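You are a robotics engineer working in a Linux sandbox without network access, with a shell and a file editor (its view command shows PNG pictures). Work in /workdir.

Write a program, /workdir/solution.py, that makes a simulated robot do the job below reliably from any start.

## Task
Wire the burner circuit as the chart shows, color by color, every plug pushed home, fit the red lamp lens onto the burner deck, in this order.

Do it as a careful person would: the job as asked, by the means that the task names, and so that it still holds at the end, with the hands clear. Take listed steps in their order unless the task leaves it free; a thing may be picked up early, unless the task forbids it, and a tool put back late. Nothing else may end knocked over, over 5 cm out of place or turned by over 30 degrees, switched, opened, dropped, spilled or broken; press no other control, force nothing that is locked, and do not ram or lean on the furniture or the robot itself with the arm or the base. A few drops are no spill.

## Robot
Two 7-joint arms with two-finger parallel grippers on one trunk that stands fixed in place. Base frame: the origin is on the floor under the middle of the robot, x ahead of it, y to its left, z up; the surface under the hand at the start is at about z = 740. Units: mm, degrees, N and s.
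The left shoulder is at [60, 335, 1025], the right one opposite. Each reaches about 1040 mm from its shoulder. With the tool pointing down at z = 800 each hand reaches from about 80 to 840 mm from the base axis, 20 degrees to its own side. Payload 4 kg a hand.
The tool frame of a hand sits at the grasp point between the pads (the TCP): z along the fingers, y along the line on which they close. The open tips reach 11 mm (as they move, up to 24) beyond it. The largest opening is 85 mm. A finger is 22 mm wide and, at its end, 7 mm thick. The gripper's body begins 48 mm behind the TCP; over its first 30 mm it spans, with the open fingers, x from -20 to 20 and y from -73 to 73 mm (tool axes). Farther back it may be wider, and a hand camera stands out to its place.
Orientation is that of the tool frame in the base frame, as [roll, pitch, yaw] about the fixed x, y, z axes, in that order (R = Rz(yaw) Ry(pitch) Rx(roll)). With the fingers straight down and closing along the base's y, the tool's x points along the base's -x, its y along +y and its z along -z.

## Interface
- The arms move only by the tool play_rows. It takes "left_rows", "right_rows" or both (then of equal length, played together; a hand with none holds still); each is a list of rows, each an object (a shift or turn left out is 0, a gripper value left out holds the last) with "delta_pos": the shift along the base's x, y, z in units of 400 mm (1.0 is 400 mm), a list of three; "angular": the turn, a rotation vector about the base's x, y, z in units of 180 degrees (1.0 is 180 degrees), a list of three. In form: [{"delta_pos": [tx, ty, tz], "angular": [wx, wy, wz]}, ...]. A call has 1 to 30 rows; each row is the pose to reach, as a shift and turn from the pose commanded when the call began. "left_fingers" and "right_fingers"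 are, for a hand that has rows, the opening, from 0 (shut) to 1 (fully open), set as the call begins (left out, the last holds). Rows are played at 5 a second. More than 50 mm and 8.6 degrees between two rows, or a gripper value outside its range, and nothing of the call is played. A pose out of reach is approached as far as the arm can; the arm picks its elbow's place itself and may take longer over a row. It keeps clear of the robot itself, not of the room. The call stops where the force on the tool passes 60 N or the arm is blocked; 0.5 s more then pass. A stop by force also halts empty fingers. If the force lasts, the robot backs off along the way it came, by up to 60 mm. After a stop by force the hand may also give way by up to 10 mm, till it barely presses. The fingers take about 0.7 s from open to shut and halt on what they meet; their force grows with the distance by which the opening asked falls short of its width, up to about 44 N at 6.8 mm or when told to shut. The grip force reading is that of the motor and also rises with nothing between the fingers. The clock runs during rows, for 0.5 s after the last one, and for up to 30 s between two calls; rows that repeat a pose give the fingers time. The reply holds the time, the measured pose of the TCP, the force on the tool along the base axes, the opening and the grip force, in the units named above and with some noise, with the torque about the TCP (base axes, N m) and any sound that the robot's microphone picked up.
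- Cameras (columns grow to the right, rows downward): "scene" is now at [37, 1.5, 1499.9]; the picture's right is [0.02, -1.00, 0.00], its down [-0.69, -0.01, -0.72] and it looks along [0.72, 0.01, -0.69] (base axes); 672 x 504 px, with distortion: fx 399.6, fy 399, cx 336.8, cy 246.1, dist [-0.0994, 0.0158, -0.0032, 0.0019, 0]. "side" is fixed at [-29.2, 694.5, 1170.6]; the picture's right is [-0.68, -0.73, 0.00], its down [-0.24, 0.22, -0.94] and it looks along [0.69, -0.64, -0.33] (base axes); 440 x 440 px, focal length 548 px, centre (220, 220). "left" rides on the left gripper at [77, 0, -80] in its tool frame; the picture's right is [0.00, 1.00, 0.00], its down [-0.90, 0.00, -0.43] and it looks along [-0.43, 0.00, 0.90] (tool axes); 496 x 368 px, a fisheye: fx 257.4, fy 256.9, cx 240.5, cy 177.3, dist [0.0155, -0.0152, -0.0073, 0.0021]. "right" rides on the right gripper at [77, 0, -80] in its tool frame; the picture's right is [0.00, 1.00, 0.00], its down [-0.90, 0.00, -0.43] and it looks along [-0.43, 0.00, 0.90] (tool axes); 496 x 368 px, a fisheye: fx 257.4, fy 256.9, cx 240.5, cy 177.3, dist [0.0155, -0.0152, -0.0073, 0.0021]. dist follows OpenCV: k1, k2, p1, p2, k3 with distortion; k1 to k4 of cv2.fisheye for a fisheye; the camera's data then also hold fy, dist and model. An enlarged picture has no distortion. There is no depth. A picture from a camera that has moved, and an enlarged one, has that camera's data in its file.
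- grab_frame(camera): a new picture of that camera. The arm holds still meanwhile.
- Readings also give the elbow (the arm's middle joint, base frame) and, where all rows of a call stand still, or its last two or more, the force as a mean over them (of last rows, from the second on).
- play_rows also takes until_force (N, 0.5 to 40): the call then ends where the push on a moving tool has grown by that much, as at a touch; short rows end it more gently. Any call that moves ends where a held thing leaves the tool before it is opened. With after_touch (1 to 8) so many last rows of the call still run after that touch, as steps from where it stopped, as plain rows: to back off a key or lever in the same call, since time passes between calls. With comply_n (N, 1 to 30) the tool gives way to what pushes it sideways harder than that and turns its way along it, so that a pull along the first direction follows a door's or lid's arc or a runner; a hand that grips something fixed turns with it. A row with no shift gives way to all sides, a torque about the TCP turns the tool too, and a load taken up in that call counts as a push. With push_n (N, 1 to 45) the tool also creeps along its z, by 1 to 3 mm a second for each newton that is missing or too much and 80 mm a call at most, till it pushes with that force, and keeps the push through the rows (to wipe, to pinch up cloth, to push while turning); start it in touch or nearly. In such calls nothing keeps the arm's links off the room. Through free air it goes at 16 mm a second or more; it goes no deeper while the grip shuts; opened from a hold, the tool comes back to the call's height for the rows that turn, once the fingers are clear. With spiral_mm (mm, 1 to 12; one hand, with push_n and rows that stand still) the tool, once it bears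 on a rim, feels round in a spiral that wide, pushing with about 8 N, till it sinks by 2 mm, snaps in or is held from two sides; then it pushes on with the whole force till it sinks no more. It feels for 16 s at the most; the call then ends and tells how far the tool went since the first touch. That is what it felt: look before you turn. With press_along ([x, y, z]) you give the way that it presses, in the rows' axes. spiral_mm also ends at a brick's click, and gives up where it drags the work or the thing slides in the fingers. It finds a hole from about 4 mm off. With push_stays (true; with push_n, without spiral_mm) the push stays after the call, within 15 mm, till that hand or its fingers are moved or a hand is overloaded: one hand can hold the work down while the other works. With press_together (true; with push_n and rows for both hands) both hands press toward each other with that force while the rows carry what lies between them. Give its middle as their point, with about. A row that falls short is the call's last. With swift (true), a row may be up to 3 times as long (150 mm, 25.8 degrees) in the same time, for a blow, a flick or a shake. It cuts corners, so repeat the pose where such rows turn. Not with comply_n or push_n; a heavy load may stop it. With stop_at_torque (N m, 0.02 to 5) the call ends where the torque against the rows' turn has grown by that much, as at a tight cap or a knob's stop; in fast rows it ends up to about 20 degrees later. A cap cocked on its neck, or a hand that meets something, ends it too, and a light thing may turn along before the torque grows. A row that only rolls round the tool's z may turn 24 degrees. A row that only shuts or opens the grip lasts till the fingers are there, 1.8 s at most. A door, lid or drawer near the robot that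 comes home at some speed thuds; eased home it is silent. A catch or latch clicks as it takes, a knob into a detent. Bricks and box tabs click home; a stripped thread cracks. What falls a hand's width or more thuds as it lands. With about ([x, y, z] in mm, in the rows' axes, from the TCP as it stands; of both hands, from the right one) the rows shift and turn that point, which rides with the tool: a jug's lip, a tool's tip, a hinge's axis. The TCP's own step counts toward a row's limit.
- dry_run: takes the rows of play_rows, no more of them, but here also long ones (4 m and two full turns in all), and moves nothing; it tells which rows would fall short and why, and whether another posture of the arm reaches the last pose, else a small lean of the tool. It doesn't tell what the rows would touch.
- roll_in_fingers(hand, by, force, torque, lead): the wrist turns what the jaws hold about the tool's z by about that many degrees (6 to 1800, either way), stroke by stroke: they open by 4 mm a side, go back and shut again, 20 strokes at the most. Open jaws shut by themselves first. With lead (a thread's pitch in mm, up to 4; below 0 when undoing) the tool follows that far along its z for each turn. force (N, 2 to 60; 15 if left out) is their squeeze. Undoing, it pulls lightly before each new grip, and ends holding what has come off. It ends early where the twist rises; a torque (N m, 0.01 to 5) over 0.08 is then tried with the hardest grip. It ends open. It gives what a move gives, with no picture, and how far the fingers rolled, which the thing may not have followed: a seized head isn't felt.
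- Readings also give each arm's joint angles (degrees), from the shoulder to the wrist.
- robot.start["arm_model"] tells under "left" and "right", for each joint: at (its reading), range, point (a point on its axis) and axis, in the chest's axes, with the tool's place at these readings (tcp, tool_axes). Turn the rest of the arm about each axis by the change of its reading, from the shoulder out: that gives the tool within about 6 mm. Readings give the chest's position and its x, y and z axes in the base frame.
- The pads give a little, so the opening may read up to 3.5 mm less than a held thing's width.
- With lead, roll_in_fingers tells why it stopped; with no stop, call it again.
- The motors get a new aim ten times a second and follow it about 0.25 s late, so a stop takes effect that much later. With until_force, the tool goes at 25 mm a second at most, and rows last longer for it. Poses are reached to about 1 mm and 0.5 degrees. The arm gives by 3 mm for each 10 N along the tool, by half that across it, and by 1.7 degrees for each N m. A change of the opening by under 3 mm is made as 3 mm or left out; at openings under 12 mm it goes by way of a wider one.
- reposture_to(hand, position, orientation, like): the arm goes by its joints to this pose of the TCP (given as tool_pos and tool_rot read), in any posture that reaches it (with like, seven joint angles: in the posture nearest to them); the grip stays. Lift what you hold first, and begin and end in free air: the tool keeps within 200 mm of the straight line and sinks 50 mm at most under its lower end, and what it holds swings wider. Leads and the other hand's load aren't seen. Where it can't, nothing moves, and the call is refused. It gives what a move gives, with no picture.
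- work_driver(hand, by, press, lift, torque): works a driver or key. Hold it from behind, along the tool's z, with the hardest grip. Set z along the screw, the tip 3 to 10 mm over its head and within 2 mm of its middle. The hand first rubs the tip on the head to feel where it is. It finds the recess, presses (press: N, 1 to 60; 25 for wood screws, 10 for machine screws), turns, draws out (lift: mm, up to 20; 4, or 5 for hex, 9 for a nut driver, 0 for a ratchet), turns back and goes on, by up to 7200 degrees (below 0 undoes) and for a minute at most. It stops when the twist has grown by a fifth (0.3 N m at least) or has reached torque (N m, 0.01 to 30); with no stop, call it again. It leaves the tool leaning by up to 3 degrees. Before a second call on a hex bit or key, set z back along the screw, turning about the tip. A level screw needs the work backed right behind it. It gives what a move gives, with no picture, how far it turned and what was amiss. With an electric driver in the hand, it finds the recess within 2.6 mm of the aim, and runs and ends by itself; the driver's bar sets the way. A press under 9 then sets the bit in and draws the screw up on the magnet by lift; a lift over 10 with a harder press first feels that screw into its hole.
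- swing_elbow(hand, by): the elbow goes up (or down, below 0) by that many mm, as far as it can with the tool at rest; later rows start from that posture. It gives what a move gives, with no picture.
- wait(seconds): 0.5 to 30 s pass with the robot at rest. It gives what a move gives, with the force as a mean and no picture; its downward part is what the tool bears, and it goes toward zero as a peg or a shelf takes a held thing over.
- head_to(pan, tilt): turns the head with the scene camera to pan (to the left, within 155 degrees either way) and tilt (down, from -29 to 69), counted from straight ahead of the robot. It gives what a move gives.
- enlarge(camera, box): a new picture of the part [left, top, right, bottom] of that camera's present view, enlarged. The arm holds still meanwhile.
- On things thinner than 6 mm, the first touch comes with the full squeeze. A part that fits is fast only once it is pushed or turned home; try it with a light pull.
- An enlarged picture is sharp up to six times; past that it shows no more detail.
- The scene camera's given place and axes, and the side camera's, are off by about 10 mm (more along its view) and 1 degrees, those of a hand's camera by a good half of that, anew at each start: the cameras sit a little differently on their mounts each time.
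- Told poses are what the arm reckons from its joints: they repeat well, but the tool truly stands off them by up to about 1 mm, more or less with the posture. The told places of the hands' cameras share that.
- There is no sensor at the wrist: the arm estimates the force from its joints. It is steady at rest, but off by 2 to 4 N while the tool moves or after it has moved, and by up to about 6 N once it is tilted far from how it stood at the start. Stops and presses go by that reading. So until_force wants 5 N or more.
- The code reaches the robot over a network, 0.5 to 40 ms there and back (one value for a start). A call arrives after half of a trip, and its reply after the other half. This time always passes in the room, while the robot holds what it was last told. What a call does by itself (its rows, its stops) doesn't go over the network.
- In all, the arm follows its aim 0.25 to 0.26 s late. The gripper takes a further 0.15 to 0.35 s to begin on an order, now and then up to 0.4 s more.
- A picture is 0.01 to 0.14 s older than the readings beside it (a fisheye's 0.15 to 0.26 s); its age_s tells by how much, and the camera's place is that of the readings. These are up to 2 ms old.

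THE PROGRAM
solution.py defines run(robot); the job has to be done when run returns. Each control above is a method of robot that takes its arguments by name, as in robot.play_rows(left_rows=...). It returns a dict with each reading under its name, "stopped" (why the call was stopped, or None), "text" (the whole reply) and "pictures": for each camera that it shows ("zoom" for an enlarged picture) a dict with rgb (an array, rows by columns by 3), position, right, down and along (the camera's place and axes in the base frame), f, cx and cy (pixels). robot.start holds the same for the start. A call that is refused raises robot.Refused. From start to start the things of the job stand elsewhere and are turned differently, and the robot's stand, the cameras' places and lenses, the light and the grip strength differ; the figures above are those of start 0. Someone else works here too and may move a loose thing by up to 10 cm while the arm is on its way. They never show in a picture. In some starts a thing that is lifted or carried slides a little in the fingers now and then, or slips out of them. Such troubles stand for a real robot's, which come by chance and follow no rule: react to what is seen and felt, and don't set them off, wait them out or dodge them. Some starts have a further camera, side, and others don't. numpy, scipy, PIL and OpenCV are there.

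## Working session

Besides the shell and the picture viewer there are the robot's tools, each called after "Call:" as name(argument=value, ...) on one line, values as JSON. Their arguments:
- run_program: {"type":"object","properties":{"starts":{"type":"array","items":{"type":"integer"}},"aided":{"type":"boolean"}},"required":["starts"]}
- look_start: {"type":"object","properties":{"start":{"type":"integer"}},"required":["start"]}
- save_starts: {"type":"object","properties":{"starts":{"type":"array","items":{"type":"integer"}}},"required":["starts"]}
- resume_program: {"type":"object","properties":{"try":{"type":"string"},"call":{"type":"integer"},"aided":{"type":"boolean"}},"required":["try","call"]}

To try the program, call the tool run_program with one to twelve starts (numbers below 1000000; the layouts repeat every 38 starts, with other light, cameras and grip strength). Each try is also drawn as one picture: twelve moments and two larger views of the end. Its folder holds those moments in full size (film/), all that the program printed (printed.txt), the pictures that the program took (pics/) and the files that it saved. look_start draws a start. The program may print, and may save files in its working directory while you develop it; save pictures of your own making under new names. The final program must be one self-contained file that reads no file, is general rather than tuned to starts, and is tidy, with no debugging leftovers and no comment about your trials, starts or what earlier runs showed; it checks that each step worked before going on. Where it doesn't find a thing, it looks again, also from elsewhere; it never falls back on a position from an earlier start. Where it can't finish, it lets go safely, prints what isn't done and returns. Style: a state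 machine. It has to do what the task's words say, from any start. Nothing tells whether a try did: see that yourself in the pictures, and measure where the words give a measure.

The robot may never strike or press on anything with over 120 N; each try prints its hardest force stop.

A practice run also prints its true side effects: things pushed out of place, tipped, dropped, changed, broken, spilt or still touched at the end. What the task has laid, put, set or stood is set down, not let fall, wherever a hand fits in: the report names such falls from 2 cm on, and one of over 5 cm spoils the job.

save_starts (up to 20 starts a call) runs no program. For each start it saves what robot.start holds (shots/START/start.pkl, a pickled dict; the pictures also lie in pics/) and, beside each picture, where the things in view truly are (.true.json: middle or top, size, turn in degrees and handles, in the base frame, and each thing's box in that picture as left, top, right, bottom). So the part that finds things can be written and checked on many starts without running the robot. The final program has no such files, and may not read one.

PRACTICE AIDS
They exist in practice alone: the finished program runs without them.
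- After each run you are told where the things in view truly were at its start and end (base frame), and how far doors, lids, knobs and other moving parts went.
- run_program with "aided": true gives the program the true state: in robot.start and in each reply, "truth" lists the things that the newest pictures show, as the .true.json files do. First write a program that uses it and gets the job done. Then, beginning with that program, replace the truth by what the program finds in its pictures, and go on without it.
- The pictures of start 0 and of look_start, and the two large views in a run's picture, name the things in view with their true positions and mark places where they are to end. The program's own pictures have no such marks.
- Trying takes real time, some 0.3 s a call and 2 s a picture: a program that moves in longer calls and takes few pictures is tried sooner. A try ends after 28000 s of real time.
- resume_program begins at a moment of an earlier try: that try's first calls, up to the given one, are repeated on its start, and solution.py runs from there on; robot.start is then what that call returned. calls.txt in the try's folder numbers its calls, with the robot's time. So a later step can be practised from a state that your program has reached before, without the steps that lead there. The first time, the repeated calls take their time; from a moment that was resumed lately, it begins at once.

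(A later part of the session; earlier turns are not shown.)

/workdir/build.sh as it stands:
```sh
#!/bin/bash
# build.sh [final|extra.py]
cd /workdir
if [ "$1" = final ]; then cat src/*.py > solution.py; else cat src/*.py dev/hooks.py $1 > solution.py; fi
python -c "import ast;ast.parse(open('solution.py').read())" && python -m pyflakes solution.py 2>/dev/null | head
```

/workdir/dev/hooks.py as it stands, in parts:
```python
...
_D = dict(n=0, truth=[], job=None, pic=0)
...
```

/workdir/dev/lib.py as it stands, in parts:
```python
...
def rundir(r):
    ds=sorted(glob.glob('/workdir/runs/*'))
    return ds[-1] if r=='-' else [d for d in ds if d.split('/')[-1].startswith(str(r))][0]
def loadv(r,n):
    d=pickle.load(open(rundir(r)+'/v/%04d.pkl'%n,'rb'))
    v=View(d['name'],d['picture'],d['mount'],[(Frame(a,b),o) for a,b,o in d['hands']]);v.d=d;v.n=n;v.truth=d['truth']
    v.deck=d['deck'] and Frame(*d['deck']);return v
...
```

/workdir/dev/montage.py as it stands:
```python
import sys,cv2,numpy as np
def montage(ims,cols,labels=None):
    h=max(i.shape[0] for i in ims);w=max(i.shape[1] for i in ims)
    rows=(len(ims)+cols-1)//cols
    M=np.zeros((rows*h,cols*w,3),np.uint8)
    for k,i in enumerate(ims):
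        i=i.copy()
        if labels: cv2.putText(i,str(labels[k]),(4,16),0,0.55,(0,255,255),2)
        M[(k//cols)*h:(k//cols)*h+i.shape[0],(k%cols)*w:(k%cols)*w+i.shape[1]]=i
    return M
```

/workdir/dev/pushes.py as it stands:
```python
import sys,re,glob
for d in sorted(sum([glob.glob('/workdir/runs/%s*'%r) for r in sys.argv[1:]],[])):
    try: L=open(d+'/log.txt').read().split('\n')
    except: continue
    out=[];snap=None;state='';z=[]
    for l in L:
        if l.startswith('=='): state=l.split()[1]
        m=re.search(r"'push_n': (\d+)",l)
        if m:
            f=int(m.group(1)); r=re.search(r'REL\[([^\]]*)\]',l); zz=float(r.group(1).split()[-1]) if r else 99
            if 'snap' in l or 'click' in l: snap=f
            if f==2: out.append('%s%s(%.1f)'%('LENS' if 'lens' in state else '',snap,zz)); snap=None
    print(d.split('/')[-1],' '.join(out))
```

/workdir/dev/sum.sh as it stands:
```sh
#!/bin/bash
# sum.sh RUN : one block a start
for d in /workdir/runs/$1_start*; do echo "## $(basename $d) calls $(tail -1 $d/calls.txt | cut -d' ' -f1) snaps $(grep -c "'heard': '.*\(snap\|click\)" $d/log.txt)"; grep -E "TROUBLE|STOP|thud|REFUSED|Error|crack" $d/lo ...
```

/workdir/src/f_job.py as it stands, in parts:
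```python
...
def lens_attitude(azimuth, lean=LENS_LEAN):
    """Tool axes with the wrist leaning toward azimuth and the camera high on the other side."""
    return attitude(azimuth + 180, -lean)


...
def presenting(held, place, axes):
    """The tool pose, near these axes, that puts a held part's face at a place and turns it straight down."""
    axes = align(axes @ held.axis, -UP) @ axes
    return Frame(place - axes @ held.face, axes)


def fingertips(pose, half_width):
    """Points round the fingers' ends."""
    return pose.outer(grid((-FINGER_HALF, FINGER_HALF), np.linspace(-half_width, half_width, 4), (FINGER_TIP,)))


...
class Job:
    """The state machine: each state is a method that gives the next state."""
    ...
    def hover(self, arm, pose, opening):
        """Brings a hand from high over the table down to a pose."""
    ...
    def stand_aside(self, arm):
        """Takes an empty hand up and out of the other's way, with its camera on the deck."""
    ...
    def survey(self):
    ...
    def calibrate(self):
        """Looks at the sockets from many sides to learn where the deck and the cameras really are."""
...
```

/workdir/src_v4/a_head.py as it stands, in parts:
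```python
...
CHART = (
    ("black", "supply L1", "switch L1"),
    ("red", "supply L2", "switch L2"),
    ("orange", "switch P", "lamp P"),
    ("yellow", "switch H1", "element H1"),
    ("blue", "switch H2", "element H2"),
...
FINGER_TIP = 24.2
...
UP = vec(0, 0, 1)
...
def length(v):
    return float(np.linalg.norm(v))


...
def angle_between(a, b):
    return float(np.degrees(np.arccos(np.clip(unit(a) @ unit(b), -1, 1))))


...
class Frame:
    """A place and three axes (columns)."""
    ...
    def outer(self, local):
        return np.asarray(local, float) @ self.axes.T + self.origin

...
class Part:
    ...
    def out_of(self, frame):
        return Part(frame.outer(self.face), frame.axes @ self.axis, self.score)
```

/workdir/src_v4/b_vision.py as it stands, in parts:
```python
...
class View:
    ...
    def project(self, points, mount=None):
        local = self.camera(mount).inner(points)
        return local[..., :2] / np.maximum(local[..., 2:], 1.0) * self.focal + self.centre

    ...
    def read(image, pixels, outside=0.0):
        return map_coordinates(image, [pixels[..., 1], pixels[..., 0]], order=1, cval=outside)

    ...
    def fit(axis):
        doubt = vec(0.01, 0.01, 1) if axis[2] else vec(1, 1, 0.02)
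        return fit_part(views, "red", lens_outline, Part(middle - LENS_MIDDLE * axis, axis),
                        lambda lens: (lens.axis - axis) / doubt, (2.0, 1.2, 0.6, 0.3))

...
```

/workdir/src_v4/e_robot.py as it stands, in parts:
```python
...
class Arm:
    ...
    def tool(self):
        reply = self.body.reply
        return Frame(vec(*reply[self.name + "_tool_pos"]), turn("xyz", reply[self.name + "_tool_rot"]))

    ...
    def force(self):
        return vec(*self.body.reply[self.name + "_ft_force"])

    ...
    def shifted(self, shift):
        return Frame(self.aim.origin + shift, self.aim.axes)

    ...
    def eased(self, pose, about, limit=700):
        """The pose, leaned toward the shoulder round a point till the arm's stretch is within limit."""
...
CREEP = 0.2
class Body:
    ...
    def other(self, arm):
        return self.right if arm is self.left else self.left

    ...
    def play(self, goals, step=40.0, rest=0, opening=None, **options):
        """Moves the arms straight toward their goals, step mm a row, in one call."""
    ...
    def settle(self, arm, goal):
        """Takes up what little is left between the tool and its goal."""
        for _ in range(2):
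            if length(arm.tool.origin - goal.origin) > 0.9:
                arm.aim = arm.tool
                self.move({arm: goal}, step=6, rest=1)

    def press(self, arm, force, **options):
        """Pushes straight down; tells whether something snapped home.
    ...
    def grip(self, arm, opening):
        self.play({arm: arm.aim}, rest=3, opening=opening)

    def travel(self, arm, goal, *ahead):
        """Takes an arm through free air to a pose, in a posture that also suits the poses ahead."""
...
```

```bash
cd /workdir && bash dev/sum.sh 029 && python dev/pushes.py 029 | cut -c1-220
```

```text
## 029_start18 calls 593 snaps 11
## 029_start20 calls 600 snaps 11
## 029_start22 calls 785 snaps 11
594:!! TROUBLE fit_lens the lens did not go home
625:!! TROUBLE fit_lens the lens did not go home
642:  #636 882s play R[645.9 113.8 810.2] F[-0.  1.  5.] w16.1 sw61 REL[ 0.1 -1.5  2.5] {'push_n': 9, 'spiral_mm': 3} {'the right 
657:!! TROUBLE fit_lens the lens did not go home
688:!! TROUBLE fit_lens the lens did not go home
702:!! TROUBLE fit_lens the lens lies badly in the fingers
## 029_start24 calls 882 snaps 11
590:!! TROUBLE fit_lens the lens did not go home
607:!! TROUBLE fit_lens the lens has moved in the fingers
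620:!! TROUBLE fit_lens the lens lies badly in the fingers
693:!! TROUBLE fit_lens the lens lies badly in the fingers
776:!! TROUBLE fit_lens the lens did not go home
808:!! TROUBLE fit_lens the lens did not go home
840:!! TROUBLE fit_lens the lens did not go home
## 029_start26 calls 601 snaps 11
## 029_start28 calls 608 snaps 11
47:  #55 REFUSED reposture_to was refused: it found no way there; nothing moved
152:  #159 REFUSED reposture_to was refused: it found no way there; nothing moved
212:  #215 300s play L[566.4 203.3 813.3] F[ 0. -3.  4.] w10.0 sw88 REL[-0.1  0.   5.2] {'push_n': 9, 'spiral_mm': 3} {'the left t
## 029_start33 calls 605 snaps 11
48:  #56 REFUSED reposture_to was refused: it found no way there; nothing moved
153:  #160 REFUSED reposture_to was refused: it found no way there; nothing moved
## 029_start34 calls 607 snaps 11
029_start18 18(-0.3) 18(-0.5) 18(-0.2) 18(-0.2) 18(-0.3) 28(-0.4) 18(-0.6) 18(-0.1) 28(-0.5) 28(-0.6) LENS28(0.1)
029_start20 28(-1.5) 28(-0.6) 18(-0.6) 28(-0.8) 28(-1.2) 28(-0.4) 28(-0.8) 18(-0.6) 18(-0.6) 18(-0.7) LENS18(0.1)
029_start22 28(-0.1) 28(-0.9) 18(0.1) 18(-0.9) 18(-0.1) 28(-0.7) 18(0.0) 18(-0.4) 28(-0.6) 28(-0.7) LENSNone(0.1) LENSNone(16.2) LENSNone(0.6) LENSNone(15.6) LENSNone(0.5) LENSNone(-0.6) LENSNone(1.4) LENSNone(17.4) LENS
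029_start24 18(-0.6) 28(-0.6) 18(-0.8) 18(-0.4) 18(-0.1) 18(-0.5) 28(-0.9) 28(-2.0) 18(-0.9) 18(-0.6) LENSNone(2.3) LENSNone(15.3) LENSNone(1.9) LENSNone(15.8) LENSNone(1.4) LENSNone(14.6) LENSNone(1.8) LENSNone(14.9) LE
029_start26 18(-0.4) 18(-0.7) 28(-0.5) 18(-0.4) 18(-0.6) 18(-0.5) 18(-0.3) 18(-0.6) 18(-0.5) 28(-1.5) LENSNone(0.6) LENS28(14.4)
029_start28 28(-1.2) 18(-0.5) None(3.7) 28(17.7) 18(-0.4) 28(-0.4) 18(-0.5) 28(0.3) 18(-0.4) 28(0.0) 18(-0.4) LENS28(-0.2)
029_start33 18(-0.2) 28(-0.8) 18(-0.0) 28(-0.6) 28(-0.4) 28(-0.8) 28(-0.3) 18(-0.6) 28(-0.0) 18(-0.2) LENSNone(1.6) LENS45(14.9)
029_start34 28(-1.1) 28(-0.9) 28(-1.6) 18(-1.0) 18(-0.2) 18(-0.8) 18(-0.3) 28(-3.4) 28(-0.4) 28(-3.2) LENSNone(0.6) LENS28(15.5)
```

```bash
cd /workdir && sed -n '555,660p' runs/029_start22/log.txt | cut -c1-190
```

```text
   > fit_part 0.2s [551, 555] [ 400.3 -272.8  745.5] tilt 90.1 az 265 s0.21
   > fit_part 0.2s [551, 555] [ 399.4 -272.1  751.6] tilt 89.9 az 310 s0.27
== lift_lens  after #555
  #556 750s repo R[ 398.5 -266.5  910.1] F[-0. -0.  1.] w30.4 sw13 q[   8   24  -30  114   38   63 -140]   
  #557 751s play R[ 398.  -266.2  844. ] F[-2.  1. -1.] w27.6 sw15   
  #558 753s play R[ 398.9 -266.5  804.5] F[-1. -1.  1.] w27.6 sw16 {'until_force': 10}  
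   > fit_part 0.1s [559] [ 398.7 -273.8  748.9] tilt 0.1 az 111 s0.98
  #560 756s play R[ 397.3 -267.5  768.9] F[-0. -1. -1.] w27.6 sw15 {'until_force': 8}  
  #561 758s play R[ 397.3 -267.5  768.9] F[ 0. -1. -0.] w16.1 sw15   
== fit_lens  after #561
  #562 760s play R[ 397.2 -267.2  961.7] F[ 1. -2. -0.] w16.1 sw12   
  #563 764s play L[625.  221.8 967.3] F[1. 1. 1.] w19.9 sw87 R[626.3 113.5 965.6] F[ 1. -2.  0.] w16.1 sw40   
   > fit_part 0.2s [564, 565] [632.6 113.4 944.5] tilt 0.5 az 81 s0.82
  #566 766s play L[468.  325.7 968.3] F[4. 2. 1.] w19.9 sw95   
  #567 768s swin R[626.  113.5 964.9] F[-1. -1.  0.] w16.1 sw72 q[ 20  65 -80  55  85  85 -62]   
  #568 770s play R[630.4 115.5 848.8] F[-0. -1.  2.] w16.1 sw70   
  #569 773s play R[630.5 115.7 818.5] F[-1. -0.  2.] w16.1 sw70 REL[-15.9   0.1  12. ] {'until_force': 8}  
  #570 774s play R[650.7 115.6 818.5] F[-0.  1.  1.] w16.1 sw71 REL[ 4.3 -0.  12. ]   
  #571 775s play R[646.2 119.8 819.5] F[-1.  0.  1.] w16.1 sw71 REL[-0.1  4.2 13. ]   
  #572 776s play R[642.2 115.7 819.3] F[-0.  0.  1.] w16.1 sw71 REL[-4.1  0.1 12.8]   
  #573 777s play R[646.5 110.8 819.3] F[-1.  1.  1.] w16.1 sw70 REL[ 0.1 -4.8 12.8]   
  #574 778s play R[650.7 116.1 819.1] F[-1.  0.  2.] w16.1 sw70 REL[ 4.3  0.5 12.6]   
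  #575 779s play R[646.5 115.1 818.9] F[-2.  0. -1.] w16.1 sw70 REL[ 0.1 -0.5 12.4]   
   > fit_part 0.1s [576] [652.6 114.7 797.9] tilt 0.3 az 321 s0.76
  #577 782s play R[647.3 114.9 807.7] F[ 0. -3.  6.] w16.1 sw70 REL[ 0.8 -0.9  1.3] {'push_n': 7}  
  #578 784s play R[647.3 114.9 807.5] F[-2. -6. 18.] w16.1 sw69 REL[ 1.1 -0.8  1.1] {'push_n': 18}  
  #579 786s play R[647.6 114.6 806.2] F[-5. -9. 29.] w16.1 sw69 REL[ 1.5 -1.  -0.1] {'push_n': 28}  
  #580 788s play R[647.3 114.7 806.5] F[ 3. -2.  2.] w16.1 sw69 REL[ 0.7 -1.1  0.1] {'push_n': 2}  
  #581 790s play R[646.3 115.4 807.3] F[-1.  1.  1.] w22.8 sw69 REL[-0.3 -0.4  0.9]   
  #582 792s play R[652.2 116.3 825.2] F[ 1. -1.  2.] w22.8 sw69 REL[ 5.6  0.7 18.8]   
  #583 794s play R[652.2 116.3 825.2] F[ 0. -1.  2.] w0.0 sw69 REL[ 5.6  0.7 18.8]   
  #584 796s play R[652.3 116.7 821.6] F[ 0. -1.  7.] w0.0 sw68 REL[ 5.8  1.2 15.2] {'push_n': 7}  
  #585 798s play R[652.1 118.4 820.4] F[-4. -4. 28.] w0.0 sw68 REL[ 6.   3.1 14.1] {'push_n': 28}  
  #586 801s play R[652.  118.2 820.2] F[-6. -7. 46.] w0.0 sw67 REL[ 6.2  3.  13.9] {'push_n': 45}  
  #587 803s play R[652.4 116.9 822.6] F[-2.  1.  2.] w0.0 sw67 REL[ 5.8  1.3 16.2] {'push_n': 2}  
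  #588 805s play R[652.4 116.9 822.6] F[-2.  1.  2.] w22.8 sw67 REL[ 5.8  1.3 16.2]   
  #589 807s play R[646.9 115.6 808.1] F[0. 0. 2.] w22.8 sw66 REL[ 0.  -0.   1.6]   
  #590 808s play R[647.3 114.8 808.5] F[ 0. -2.  2.] w16.1 sw66 REL[ 0.4 -0.9  2. ]   
  #591 810s play R[646.3 115.4 838.5] F[-1.  0.  1.] w16.1 sw66 REL[-0.6 -0.2 32. ]   
!! TROUBLE fit_lens the lens did not go home
== recover  after #591
== fit_lens  after #591
  #592 812s play R[646.4 115.3 960.8] F[ 0. -1. -0.] w16.1 sw68   
  #593 814s play L[625.3 221.3 967.8] F[ 1.  0. -1.] w19.9 sw87 R[627.3 115.  966.6] F[-1. -0.  3.] w16.1 sw67   
   > fit_part 0.3s [594, 595] [633.7 114.9 944.8] tilt 0.5 az 6 s0.88
  #596 816s play L[467.6 325.6 968.1] F[ 2.  1. -1.] w19.9 sw96   
  #597 818s play R[630.1 115.1 849.2] F[-2.  1.  1.] w16.1 sw66   
  #598 821s play R[629.8 115.  819.1] F[ 0. -1.  1.] w16.1 sw66 REL[-16.7  -0.5  11.8] {'until_force': 8}  
  #599 822s play R[650.7 115.2 818.9] F[0. 0. 0.] w16.1 sw67 REL[ 4.2 -0.3 11.6]   
  #600 823s play R[646.1 119.6 819. ] F[-1. -1.  0.] w16.1 sw66 REL[-0.4  4.1 11.7]   
  #601 824s play R[642.2 115.  819.6] F[ 0. -1. -1.] w16.1 sw66 REL[-4.6 -0.5 12.3]   
  #602 825s play R[646.9 110.7 819.9] F[-1.  0.  1.] w16.1 sw66 REL[ 0.2 -4.8 12.6]   
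  #603 826s play R[650.5 115.2 820. ] F[-0. -0.  0.] w16.1 sw67 REL[ 3.7 -0.3 12.7]   
  #604 827s play R[646.8 114.7 819.6] F[-0. -1.  1.] w16.1 sw66 REL[ 0.1 -0.8 12.3]   
   > fit_part 0.1s [605] [652.7 114.4 797.7] tilt 0.3 az 218 s0.79
  #606 830s play R[647.4 114.6 808.4] F[ 2. -4.  6.] w16.1 sw65 REL[ 0.7 -1.1  1.1] {'push_n': 7}  
  #607 832s play R[647.4 114.7 808.2] F[ 0. -6. 18.] w16.1 sw65 REL[ 1.  -0.9  1. ] {'push_n': 18}  
  #608 834s play R[647.6 114.9 807.4] F[-2. -9. 27.] w16.1 sw65 REL[ 1.4 -0.6  0.2] {'push_n': 28}  
  #609 837s play R[647.5 114.7 807.9] F[ 3. -2.  2.] w16.1 sw65 REL[ 0.8 -1.   0.6] {'push_n': 2}  
  #610 838s play R[646.2 115.4 808. ] F[-1. -1.  1.] w22.8 sw65 REL[-0.5 -0.3  0.7]   
  #611 840s play R[652.4 115.8 824.8] F[ 0.  1. -2.] w23.1 sw65 REL[ 5.7  0.1 17.5]   
  #612 842s play R[652.4 115.6 824.9] F[-1.  1.  1.] w0.0 sw65 REL[ 5.6  0.2 17.6]   
  #613 844s play R[652.5 116.1 821.7] F[-3. -3.  7.] w0.0 sw64 REL[ 5.8  0.7 14.4] {'push_n': 7}  
  #614 847s play R[652.5 116.8 820.8] F[-7. -6. 28.] w0.0 sw64 REL[ 6.2  1.6 13.6] {'push_n': 28}  
  #615 849s play R[652.4 116.8 821. ] F[-10.  -9.  44.] w0.0 sw63 REL[ 6.3  1.7 13.9] {'push_n': 45}  
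  #616 851s play R[653.  116.3 822.8] F[ 0. -1.  3.] w0.0 sw63 REL[ 6.4  0.8 15.6] {'push_n': 2}  
  #617 853s play R[652.9 116.1 822.4] F[ 1. -1.  0.] w22.8 sw63 REL[ 6.3  0.6 15.2]   
  #618 854s play R[646.2 115.6 808.8] F[ 0. -1.  0.] w22.8 sw62 REL[-0.4  0.1  1.6]   
  #619 856s play R[646.6 114.6 808.9] F[ 1. -3.  2.] w16.1 sw62 REL[-0.  -1.   1.6]   
  #620 858s play R[645.7 115.6 838.3] F[0. 0. 1.] w16.1 sw62 REL[-0.9  0.1 31.1]   
!! TROUBLE fit_lens the lens did not go home
== recover  after #620
== fit_lens  after #620
  #621 859s play R[646.  115.4 960.8] F[-0.  1. -0.] w16.1 sw64   
  #622 862s play L[625.3 221.8 967.6] F[2. 1. 2.] w19.9 sw87 R[626.3 115.6 966.4] F[-0. -1.  0.] w16.1 sw63   
   > fit_part 0.2s [623, 624] [633.3 115.5 944. ] tilt 0.5 az 357 s0.85
  #625 864s play L[467.9 325.5 969.3] F[1. 2. 2.] w19.9 sw96   
  #626 866s play R[629.7 115.3 849.5] F[-1. -1.  2.] w16.1 sw61   
  #627 869s play R[629.3 115.5 819.8] F[-1.  0.  1.] w16.1 sw62 REL[-16.6  -0.   11.9] {'until_force': 8}  
  #628 870s play R[650.2 114.9 820.2] F[-2.  1.  2.] w16.1 sw62 REL[ 4.3 -0.6 12.3]   
  #629 871s play R[646.2 119.2 820. ] F[-1. -1.  0.] w16.1 sw62 REL[ 0.4  3.7 12.2]   
  #630 872s play R[641.1 114.8 819.9] F[ 0. -0.  2.] w16.1 sw61 REL[-4.8 -0.7 12. ]   
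  #631 873s play R[645.3 111.1 820. ] F[-1. -1.  1.] w16.1 sw61 REL[-0.6 -4.4 12.1]   
  #632 874s play R[650.3 115.2 820.2] F[-1. -1.  0.] w16.1 sw63 REL[ 4.4 -0.2 12.4]   
  #633 875s play R[645.6 115.7 819.6] F[-3. -2.  3.] w16.1 sw62 REL[-0.3  0.2 11.8]   
   > fit_part 0.1s [634] [652.1 115.5 797.3] tilt 0.3 az 315 s0.74
  #635 878s play R[645.3 115.8 818.6] F[-2. -2.  7.] w16.1 sw62 REL[-0.8  0.3 10.9] {'push_n': 7}  
  #636 882s play R[645.9 113.8 810.2] F[-0.  1.  5.] w16.1 sw61 REL[ 0.1 -1.5  2.5] {'push_n': 9, 'spiral_mm': 3} {'the right tool went since the first touc': '[0.6, -2.0, -8.3]', 'stopped i
  #637 884s play R[645.8 114.1 808.4] F[-3. -4. 18.] w16.1 sw61 REL[ 0.2 -1.2  0.8] {'push_n': 18}  
  #638 886s play R[646.8 114.2 806.3] F[-6. -7. 28.] w15.7 sw60 REL[ 1.5 -1.  -1.2] {'push_n': 28}  
  #639 888s play R[646.6 113.8 808.1] F[ 3. -0.  2.] w15.7 sw60 REL[ 0.8 -1.5  0.5] {'push_n': 2}  
  #640 890s play R[645.7 113.6 809.4] F[ 1. -0.  1.] w22.4 sw60 REL[-0.1 -1.6  1.8]   
  #641 892s play R[652.7 115.5 824.9] F[ 0. -0.  0.] w22.8 sw61 REL[ 6.4  0.2 17.1]   
  #642 894s play R[652.7 115.5 824.9] F[ 0. -0.  1.] w16.1 sw61 REL[ 6.4  0.2 17.1]   
  #643 896s play R[653.8 114.5 817.5] F[ 2. -4.  6.] w16.1 sw61 REL[ 7.6 -0.9  9.8] {'push_n': 7}  
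  #644 898s play R[656.1 116.5 809.7] F[ 2. -4. 27.] w16.1 sw59 REL[10.4  1.4  2.1] {'push_n': 28}  
  #645 900s play R[656.3 116.7 805.4] F[-3. -8. 45.] w15.7 sw59 REL[10.8  1.5 -2.2] {'push_n': 45}  
  #646 903s play R[656.4 116.2 807.1] F[8. 1. 2.] w15.7 sw59 REL[10.3  0.9 -0.6] {'push_n': 2}  
  #647 905s play R[656.3 116.4 807.7] F[ 0. -1.  2.] w22.0 sw59 REL[10.2  1.  -0. ]   
  #648 906s play R[642.6 114.5 808.2] F[1. 2. 1.] w22.4 sw58 REL[-3.9 -1.   0.4]   
  #649 908s play R[642.8 113.9 808.5] F[-1. -3.  2.] w16.1 sw58 REL[-3.7 -1.7  0.7]   
  #650 910s play R[643.1 114.5 838.7] F[-2.  1.  0.] w16.1 sw58 REL[-3.5 -1.1 30.9]   
!! TROUBLE fit_lens the lens did not go home
== recover  after #650
== fit_lens  after #650
  #651 912s play R[642.6 114.4 961.9] F[0. 1. 0.] w16.1 sw59   
```

View /workdir/runs/029_start22/film.png

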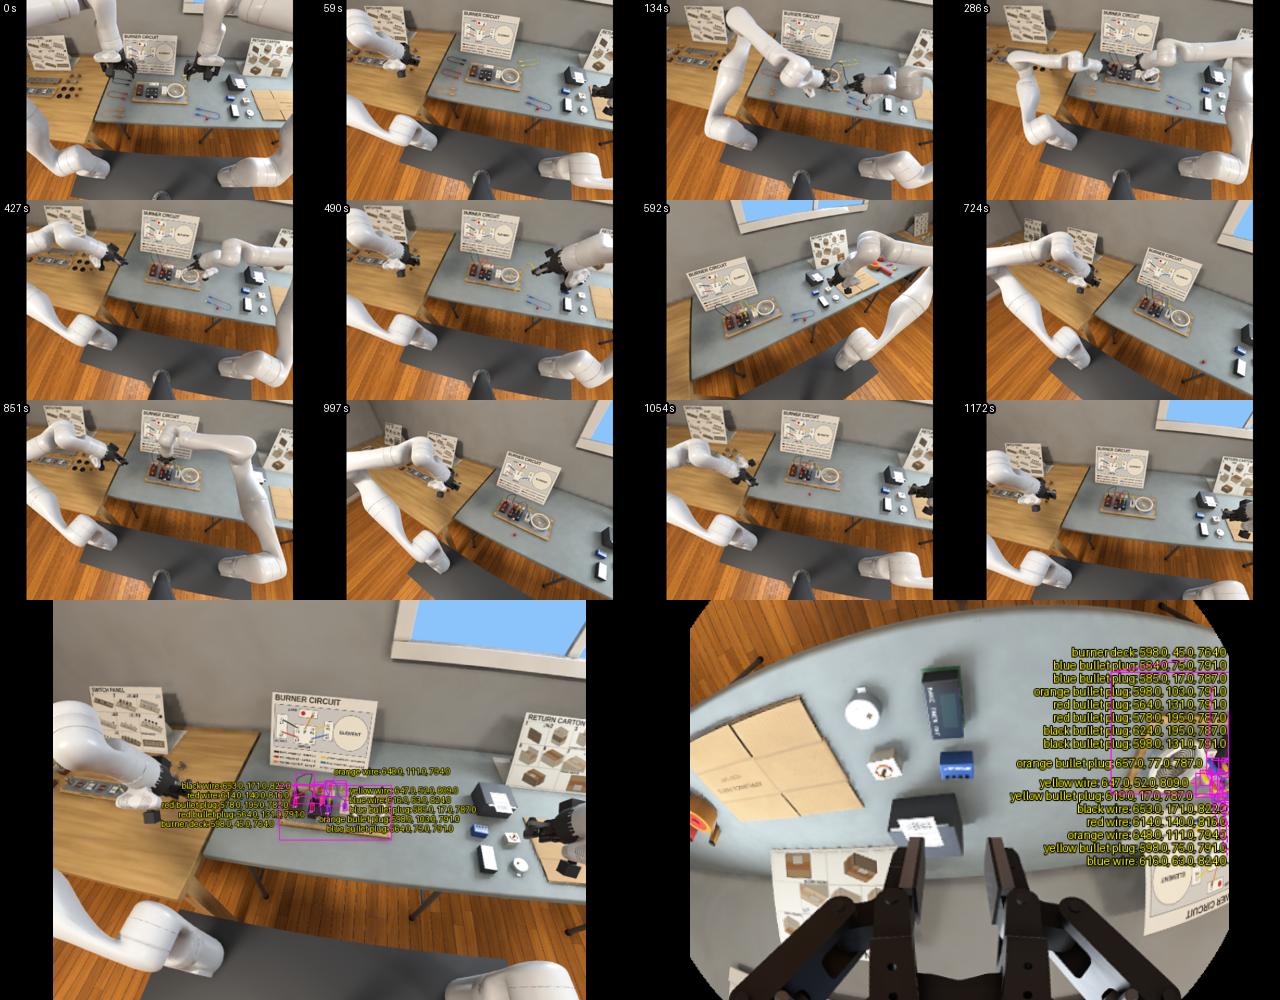

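```bash
cd /workdir && sed -n '660,800p' runs/029_start22/log.txt | grep -E "push_n|TROUBLE|==|fit_part|heard" | cut -c1-150; echo; sed -n '560,900p' runs/029_start24/log.txt | grep -E "push_n|TROUBLE|fit_lens|heard" | cut -c1-150
```

```text
   > fit_part 0.2s [653, 654] [637.7 116.6 948.8] tilt 3.0 az 208 s0.88
   > fit_part 0.1s [664] [653.2 115.5 798.2] tilt 0.6 az 268 s0.88
  #665 930s play R[641.9 113.5 807.5] F[-2. -2.  6.] w16.1 sw56 REL[ 1.1 -0.9  3.2] {'push_n': 7}  
  #666 932s play R[641.5 113.2 804.8] F[-6. -7. 18.] w15.7 sw56 REL[ 1.  -1.1  0.6] {'push_n': 18}  
  #667 935s play R[641.7 113.2 804.3] F[-7. -8. 28.] w15.7 sw55 REL[ 1.4 -1.1  0.2] {'push_n': 28}  
  #668 937s play R[642.1 113.4 805.7] F[ 0. -3.  3.] w15.7 sw56 REL[ 1.2 -1.   1.4] {'push_n': 2}  
  #672 945s play R[652.5 116.1 821.7] F[-1. -0.  6.] w0.0 sw56 REL[11.6  2.3 17.4] {'push_n': 7}  
  #673 947s play R[652.6 117.  820.7] F[-5. -4. 28.] w0.0 sw55 REL[12.1  3.3 16.5] {'push_n': 28}  
  #674 949s play R[652.4 116.9 820.5] F[-10. -10.  45.] w0.0 sw55 REL[12.2  3.2 16.5] {'push_n': 45}  
  #675 952s play R[652.7 115.9 821.8] F[-2.  2.  2.] w0.0 sw54 REL[11.7  2.  17.4] {'push_n': 2}  
!! TROUBLE fit_lens the lens did not go home
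== recover  after #679
== fit_lens  after #679
   > fit_part 0.3s [683, 684] [630.2 114.5 939.4] tilt 11.6 az 14 s0.80
!! TROUBLE fit_lens the lens lies badly in the fingers
== recover  after #694
== find_lens  after #694
== inspect_lens  after #705
== inspect_lens  after #712
== inspect_lens  after #715
== inspect_lens  after #720
== inspect_lens  after #725
== inspect_lens  after #730
   > fit_part 0.2s [734, 738] [440.2  46.3 748.4] tilt 0.1 az 90 s0.94
== lift_lens  after #738
   > fit_part 0.1s [742] [440.4  46.  748.4] tilt 0.0 az 77 s0.96
== fit_lens  after #744
   > fit_part 0.3s [747, 748] [633.1 114.2 944.8] tilt 0.5 az 45 s0.90
   > fit_part 0.1s [760] [652.6 115.1 797.2] tilt 0.3 az 107 s0.72
  #761 1119s play R[646.2 114.4 807.9] F[-1. -5.  5.] w15.7 sw76 REL[ 0.8 -0.7  1.1] {'push_n': 7}  
  #762 1122s play R[646.2 114.3 807.7] F[-2. -7. 17.] w15.7 sw75 REL[ 1.1 -0.8  0.9] {'push_n': 18}  
  #763 1124s play R[646.8 114.6 806.6] F[-4. -8. 28.] w15.7 sw75 REL[ 2.  -0.4 -0.1] {'push_n': 28}  
  #764 1126s play R[647.  114.7 807.6] F[ 1. -2.  2.] w15.7 sw75 REL[ 1.4 -0.6  0.7] {'push_n': 2}  
  #768 1138s play R[652.8 116.6 825.3] F[ 2. -2.  7.] w0.0 sw74 REL[ 7.4  1.6 18.5] {'push_n': 7}  
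  #769 1141s play R[652.3 116.2 824.8] F[-2. -8. 29.] w0.0 sw73 REL[ 7.3  1.4 18.1] {'push_n': 28}  
  #770 1143s play R[655.7 114.8 824.2] F[-2. -8. 44.] w0.0 sw73 REL[11.2 -0.1 17.6] {'push_n': 45}  
  #771 1145s play R[652.6 116.7 820.8] F[-2. -1.  2.] w0.0 sw72 REL[ 7.1  1.6 13.9] {'push_n': 2} {'heard': 'snap'} 
== check_work  after #774
== finish  after #781

  #581 782s play R[593.8 113.4 808.2] F[-4. -0.  4.] w15.6 sw63 REL[-0.7  0.2  2. ] {'push_n': 7}  
  #582 785s play R[593.7 113.8 807.8] F[-6. -3. 19.] w15.6 sw62 REL[-0.5  0.7  1.7] {'push_n': 18}  
  #583 787s play R[593.9 113.9 807. ] F[-8. -5. 28.] w15.6 sw62 REL[-0.1  0.8  1. ] {'push_n': 28}  
  #584 789s play R[594.2 113.7 808.5] F[-3.  1.  2.] w15.6 sw62 REL[-0.3  0.4  2.3] {'push_n': 2}  
  #588 797s play R[602.9 115.5 821.3] F[-2. -1.  7.] w0.0 sw62 REL[ 8.5  2.5 15.1] {'push_n': 7}  
  #589 799s play R[603.5 115.5 820.4] F[-6. -3. 28.] w0.0 sw61 REL[ 9.5  2.7 14.4] {'push_n': 28}  
  #590 802s play R[603.3 115.5 820.2] F[-10.  -8.  44.] w0.0 sw60 REL[ 9.5  2.7 14.2] {'push_n': 45}  
  #591 804s play R[602.7 115.4 821.5] F[-2.  1.  2.] w0.0 sw60 REL[ 8.2  2.4 15.3] {'push_n': 2}  
!! TROUBLE fit_lens the lens did not go home
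== fit_lens  after #595
!! TROUBLE fit_lens the lens has moved in the fingers
== fit_lens  after #610
!! TROUBLE fit_lens the lens lies badly in the fingers
== fit_lens  after #685
!! TROUBLE fit_lens the lens lies badly in the fingers
== fit_lens  after #751
  #768 1127s play R[594.9 113.4 807.4] F[-4.  2.  6.] w15.9 sw69 REL[-0.6  0.2  1.7] {'push_n': 7}  
  #769 1129s play R[594.9 113.7 807.2] F[-8. -2. 18.] w15.9 sw69 REL[-0.5  0.5  1.6] {'push_n': 18}  
  #770 1131s play R[594.9 113.9 806.5] F[-9. -4. 28.] w15.9 sw69 REL[-0.2  0.8  0.9] {'push_n': 28}  
  #771 1134s play R[595.1 113.4 807.6] F[-4.  2.  2.] w15.9 sw68 REL[-0.5  0.2  1.9] {'push_n': 2}  
  #775 1141s play R[603.  115.6 821.1] F[-4.  1.  7.] w0.0 sw68 REL[ 7.6  2.2 15.5] {'push_n': 7}  
  #776 1143s play R[603.5 115.9 820.5] F[-5. -2. 27.] w0.0 sw67 REL[ 8.5  2.8 15. ] {'push_n': 28}  
  #777 1146s play R[603.3 115.8 820.3] F[-9. -7. 45.] w0.0 sw67 REL[ 8.6  2.7 14.8] {'push_n': 45}  
  #778 1148s play R[602.5 115.3 821.5] F[-2.  1.  3.] w0.0 sw66 REL[ 7.   1.9 15.8] {'push_n': 2}  
!! TROUBLE fit_lens the lens did not go home
== fit_lens  after #782
  #798 1175s play R[595.2 113.3 808.6] F[-4. -0.  6.] w15.9 sw65 REL[-0.5  0.5  1.9] {'push_n': 7}  
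  #799 1177s play R[595.  113.4 808.4] F[-6. -3. 18.] w15.9 sw64 REL[-0.5  0.6  1.7] {'push_n': 18}  
  #800 1180s play R[595.3 113.8 807. ] F[-10.  -5.  28.] w15.9 sw64 REL[-0.   1.1  0.4] {'push_n': 28}  
  #801 1182s play R[595.6 113.1 808.2] F[-4.  3.  2.] w15.9 sw64 REL[-0.2  0.2  1.4] {'push_n': 2}  
  #805 1189s play R[602.  115.  821.2] F[-4. -0.  7.] w0.0 sw63 REL[ 6.5  2.2 14.5] {'push_n': 7}  
  #806 1192s play R[602.7 115.1 820.1] F[-6. -4. 28.] w0.0 sw62 REL[ 7.6  2.5 13.6] {'push_n': 28}  
  #807 1194s play R[602.3 115.1 819.9] F[-10.  -8.  45.] w0.0 sw62 REL[ 7.5  2.6 13.4] {'push_n': 45}  
  #808 1196s play R[602.1 114.8 821.3] F[-1.  1.  2.] w0.0 sw62 REL[ 6.5  2.  14.6] {'push_n': 2}  
!! TROUBLE fit_lens the lens did not go home
== fit_lens  after #812
  #828 1223s play R[595.7 112.8 808. ] F[-6.  0.  8.] w15.9 sw61 REL[-0.6  0.5  1.6] {'push_n': 7}  
  #829 1225s play R[595.6 113.  807.7] F[-7. -2. 18.] w15.9 sw60 REL[-0.4  0.8  1.4] {'push_n': 18}  
  #830 1228s play R[595.8 113.3 806.7] F[-9. -5. 28.] w15.6 sw60 REL[0.  1.1 0.5] {'push_n': 28}  
  #831 1230s play R[595.9 112.8 808.2] F[-2.  2.  2.] w15.6 sw60 REL[-0.4  0.4  1.8] {'push_n': 2}  
  #835 1237s play R[602.7 114.  821.3] F[-3. -1.  7.] w0.0 sw59 REL[ 6.7  1.6 15. ] {'push_n': 7}  
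  #836 1240s play R[603.  114.4 820.3] F[-6. -3. 29.] w0.0 sw59 REL[ 7.4  2.1 14.1] {'push_n': 28}  
  #837 1242s play R[602.8 114.2 820.1] F[-11.  -9.  44.] w0.0 sw58 REL[ 7.5  2.  14. ] {'push_n': 45}  
  #838 1244s play R[602.5 114.1 821.3] F[-4.  2.  2.] w0.0 sw58 REL[ 6.4  1.6 14.9] {'push_n': 2}  
!! TROUBLE fit_lens the lens did not go home
== fit_lens  after #842
  #857 1270s play R[595.8 112.6 808. ] F[-5.  4.  7.] w15.9 sw57 REL[-0.3  0.   2. ] {'push_n': 7}  
  #858 1272s play R[595.9 113.  807.8] F[-7.  1. 18.] w15.9 sw56 REL[-0.   0.5  1.8] {'push_n': 18}  
  #859 1275s play R[595.9 113.1 806.6] F[-9. -1. 28.] w15.9 sw56 REL[0.2 0.7 0.7] {'push_n': 28}  
  #860 1277s play R[595.8 112.5 808.9] F[-4.  5.  1.] w15.9 sw56 REL[-0.4 -0.1  2.9] {'push_n': 2}  
  #864 1285s play R[602.2 113.6 821.1] F[-4.  0.  6.] w0.0 sw55 REL[ 6.3  1.1 15.1] {'push_n': 7}  
  #865 1287s play R[602.7 113.5 820.4] F[-6. -4. 27.] w0.0 sw55 REL[ 7.2  1.2 14.5] {'push_n': 28}  
  #866 1289s play R[602.6 113.4 819.5] F[-11.  -9.  46.] w0.0 sw54 REL[ 7.4  1.2 13.7] {'push_n': 45} {'heard': 'snap'} 
  #867 1292s play R[602.2 113.4 820.4] F[-1.  0.  3.] w0.0 sw54 REL[ 6.2  0.8 14.4] {'push_n': 2}  
```

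```bash
cd /workdir && cat dev/sv.py | head -30; ls runs/029_start22/v | tail -50 | tr '\n' ' '; ls runs/029_start22/ runs/029_start22/film
```

```text
# sv.py run size n n n ...   (n may be a-b)
exec(open('/workdir/dev/lib.py').read())
r=sys.argv[1];size=int(sys.argv[2]);F=fits(r);have=sorted(int(f[-8:-4]) for f in glob.glob(rundir(r)+'/v/*.pkl'))
ns=[]
for a in sys.argv[3:]:
    ns+=[n for n in have if int(a.split('-')[0])<=n<=int(a.split('-')[-1])]
ims=[draw(loadv(r,n),F.get(n,[]),size) for n in ns]
cv2.imwrite('/workdir/view/a.png',montage(ims,min(len(ims),max(1,1600//size)),['%d %s'%(n,loadv(r,n).name[0]) for n in ns]))
0503.pkl 0506.pkl 0520.pkl 0534.pkl 0535.pkl 0536.pkl 0541.pkl 0544.pkl 0547.pkl 0550.pkl 0551.pkl 0554.pkl 0555.pkl 0559.pkl 0564.pkl 0565.pkl 0576.pkl 0594.pkl 0595.pkl 0605.pkl 0623.pkl 0624.pkl 0634.pkl 0653.pkl 0654.pkl 0664.pkl 0683.pkl 0684.pkl 0689.pkl 0699.pkl 0702.pkl 0705.pkl 0708.pkl 0709.pkl 0712.pkl 0715.pkl 0720.pkl 0725.pkl 0730.pkl 0733.pkl 0734.pkl 0737.pkl 0738.pkl 0742.pkl 0747.pkl 0748.pkl 0760.pkl 0779.pkl 0780.pkl 0781.pkl runs/029_start22/:
calls.txt
film
film.png
fits.pkl
log.txt
pics
printed.txt
solution.py
v

runs/029_start22/film:
00_0s.png
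01_59s.png
02_134s.png
03_286s.png
04_427s.png
05_490s.png
06_592s.png
07_724s.png
08_851s.png
09_997s.png
10_1054s.png
11_1172s.png
```

```bash
cd /workdir && python dev/sv.py 029_start22 400 576 605 664 760 779 780 781 709
```

```text
(no output)
```

View /workdir/view/a.png

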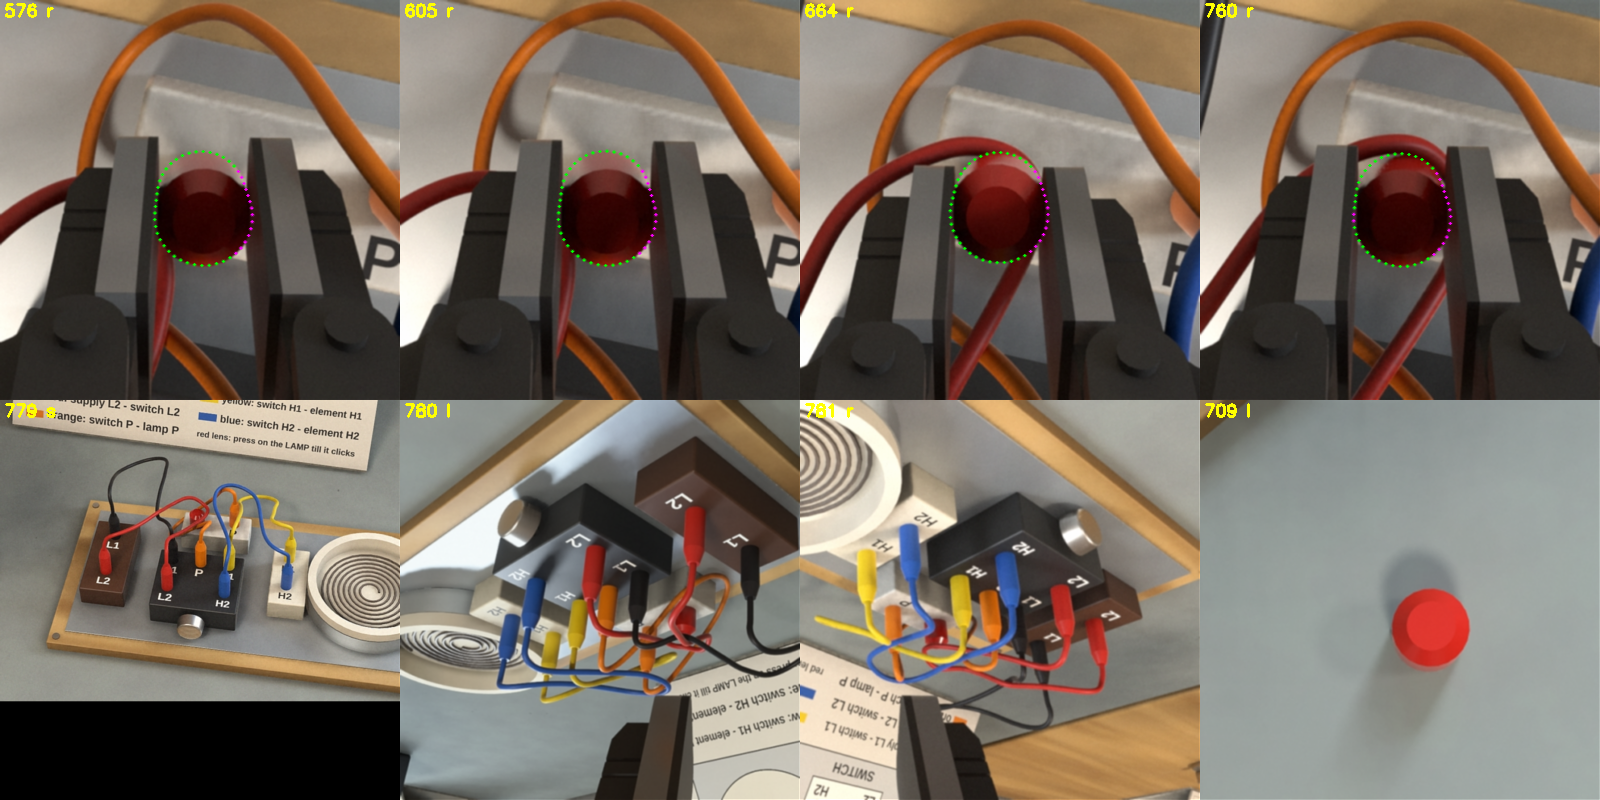

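```bash
cd /workdir && cat dev/lib.py | head -40; ls shots | head -50 | tr '\n' ' '; ls shots/0/pics; python - <<'E'
import cv2
a=cv2.imread('start0/pics/000_side.png');b=cv2.imread('shots/0/pics/000_scene.png') 
import glob;print(glob.glob('shots/0/pics/*'))
E
```

```text
import sys,glob,pickle,time,json
sys.path.insert(0,'/workdir/dev')
from montage import montage
for f in sorted(glob.glob('/workdir/src/*.py')): exec(compile(open(f).read(),f,'exec'))
np.set_printoptions(suppress=True,precision=2,linewidth=170)
def draw(view,plugs,size=400,crop=None):
    I=np.clip(view.rgb[:,:,::-1],0,255).astype(np.uint8).copy()
    o=np.zeros(2);k=size/max(I.shape)
    if crop is not None and plugs:
        c=view.project(plugs[0].at(-8));r=crop*view.scale(plugs[0].face);o=c-r;k=size/(2*r)
    I=cv2.warpAffine(I,np.array([[k,0,-o[0]*k],[0,k,-o[1]*k]]),(size,size),flags=cv2.INTER_CUBIC)
    for p in plugs:
        P=(lens_outline if getattr(p,'lens',0) else plug_outline)(p,view.camera().origin)[0]
        for u,h in zip((view.project(P)-o)*k,view.hidden(P)):
            if abs(u).max()<5000: cv2.circle(I,(int(u[0]*8),int(u[1]*8)),8,(255,0,255) if h else (0,255,0),-1,cv2.LINE_AA,3)
    return I
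def rundir(r):
    ds=sorted(glob.glob('/workdir/runs/*'))
    return ds[-1] if r=='-' else [d for d in ds if d.split('/')[-1].startswith(str(r))][0]
def loadv(r,n):
    d=pickle.load(open(rundir(r)+'/v/%04d.pkl'%n,'rb'))
    v=View(d['name'],d['picture'],d['mount'],[(Frame(a,b),o) for a,b,o in d['hands']]);v.d=d;v.n=n;v.truth=d['truth']
    v.deck=d['deck'] and Frame(*d['deck']);return v
def fits(r):
    out={}
    try:
      with open(rundir(r)+'/fits.pkl','rb') as f:
        while True:
            ns,ps,*l=pickle.load(f); P=[Part(*p) for p in ps]
            for p in P: p.lens=l and l[0]
            for n in ns: out[n]=P
    except (EOFError,FileNotFoundError): return out
0 1 10 11 12 13 14 15 16 17 18 19 2 20 21 22 23 24 25 26 27 28 29 3 30 31 32 33 34 35 36 37 4 5 6 7 8 9 000_left.json
000_left.png
000_left.true.json
000_right.json
000_right.png
000_right.true.json
000_scene.json
000_scene.png
000_scene.true.json
000_side.json
000_side.png
000_side.true.json
['shots/0/pics/000_scene.png', 'shots/0/pics/000_left.json', 'shots/0/pics/000_left.png', 'shots/0/pics/000_side.true.json', 'shots/0/pics/000_scene.json', 'shots/0/pics/000_scene.true.json', 'shots/0/pics/000_right.true.json', 'shots/0/pics/000_right.png', 'shots/0/pics/000_left.true.json', 'shots/0/pics/000_side.json', 'shots/0/pics/000_right.json', 'shots/0/pics/000_side.png']
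```

```bash
cd /workdir && python - <<'E'
exec(open('dev/lib.py').read())
ims=[]
for r,n in (('029_start22',None),('029_start24',None),('029_start20',None)):
    have=sorted(int(f[-8:-4]) for f in glob.glob(rundir(r)+'/v/*.pkl'))
    sc=[n for n in have if loadv(r,n).name=='scene']
    v=loadv(r,sc[0]); deck=loadv(r,sc[3]).deck
    I=np.clip(v.rgb[:,:,::-1],0,255).astype(np.uint8).copy(); k=530/I.shape[0]; I=cv2.resize(I,None,fx=k,fy=k)
    for x in range(100,301,50):
        for y in (-150,0,150):
            u=v.project(deck.outer((x,y,0)))*k; cv2.circle(I,tuple(int(a) for a in u),2,(0,0,255),-1)
    ims.append(I[:530,:530])
cv2.imwrite('view/a.png',np.hstack(ims))
E
```

```text
(no output)
```

View /workdir/view/a.png

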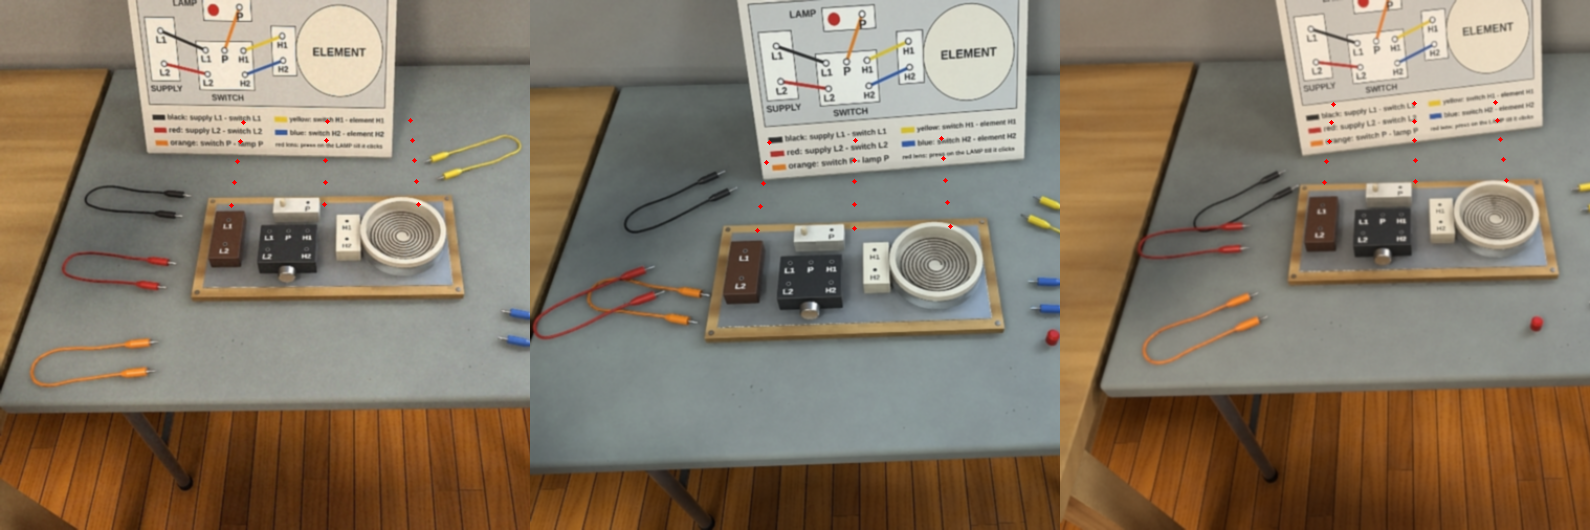

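```bash
cd /workdir && cat > dev/x_lens2.py <<'E'

VARIANT = 'VVV'
def _run(robot):
    job = Job(robot); _D['job'] = job
    job.survey(); job.calibrate()
    job.seated = {n for w in CHART for n in w[1:]}
    state = job.find_lens
    body = job.body
    def stages(arm, forces, null=True):
        for f in forces:
            firm = max(f - 9, 0)
            shift = arm.aim.axes[:, 2] * [1, 1, 0] * CREEP * (arm.pushing - firm)
            if null and arm.pushing: shift = shift + arm.force * [1, 1, 0] * 0.15
            r = body.play({arm: arm.shifted(shift)}, rest=8, push_n=f, press_along=[0, 0, -1])
            arm.pushing = firm
            print('  stage', f, arm.force.round(), arm.tool.origin, r.get('heard'))
            if r.get('heard'): return True
        for k in range(2):
            r = body.play({arm: arm.shifted(-UP * 1.2)}, rest=4)
            print('  extra', k, arm.force.round(), arm.tool.origin, r.get('heard'), r['stopped'])
            if r.get('heard'): return True
    def push_home(arm, seat, fit):
        body.press(arm, 7)
        if (arm.held.out_of(arm.tool).face - seat)[2] > 7: body.press(arm, 9, spiral_mm=3)
        body.press(arm, 2)
        F = (7, 12, 17, 22, 27, 32, 38, 45, 45)
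        if VARIANT == 'A':
            hold = presenting(arm.held, seat + UP * fit.catch, arm.aim.axes)
            edge = min(fingertips(hold, 0), key=lambda point: point[2])
            body.grip(arm, 23)
            body.play({arm: Frame(hold.origin + seat + UP * 21.5 - edge, hold.axes)}, step=4, rest=1)
            body.grip(arm, 0)
        else:
            body.grip(arm, 23); arm.held = None
            body.play({arm: arm.shifted(UP * 25)}, step=6)
            body.play({arm: arm.shifted(-arm.aim.axes[:, 2] * 130)}, step=12)
            job.stand_aside(arm)
            top = seat + UP * 21.5
            arm = min(body.arms, key=lambda a: length(a.shoulder - top))
            job.stand_aside(body.other(arm))
            pose = arm.eased(Frame(top + UP * FINGER_TIP, lens_attitude(180 - 12 * arm.side, 0)), top, 715)
            print('lean', angle_between(pose.axes[:, 2], -UP), arm.name)
            body.grip(arm, 0)
            high = Frame(pose.origin + UP * 130, pose.axes)
            body.travel(arm, arm.eased(high, high.origin), pose)
            job.hover(arm, pose, 0)
            body.settle(arm, pose)
        stages(arm, F)
        body.press(arm, 2)
        body.play({arm: arm.shifted(UP * 60)}, step=6)
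        raise SystemError
    job.push_home = push_home
    try:
        while True: state = state()
    except SystemError: pass
run = _run
E
sed 's/VVV/A/' dev/x_lens2.py > /tmp/x.py && ./build.sh /tmp/x.py
```

```text
(no output)
```

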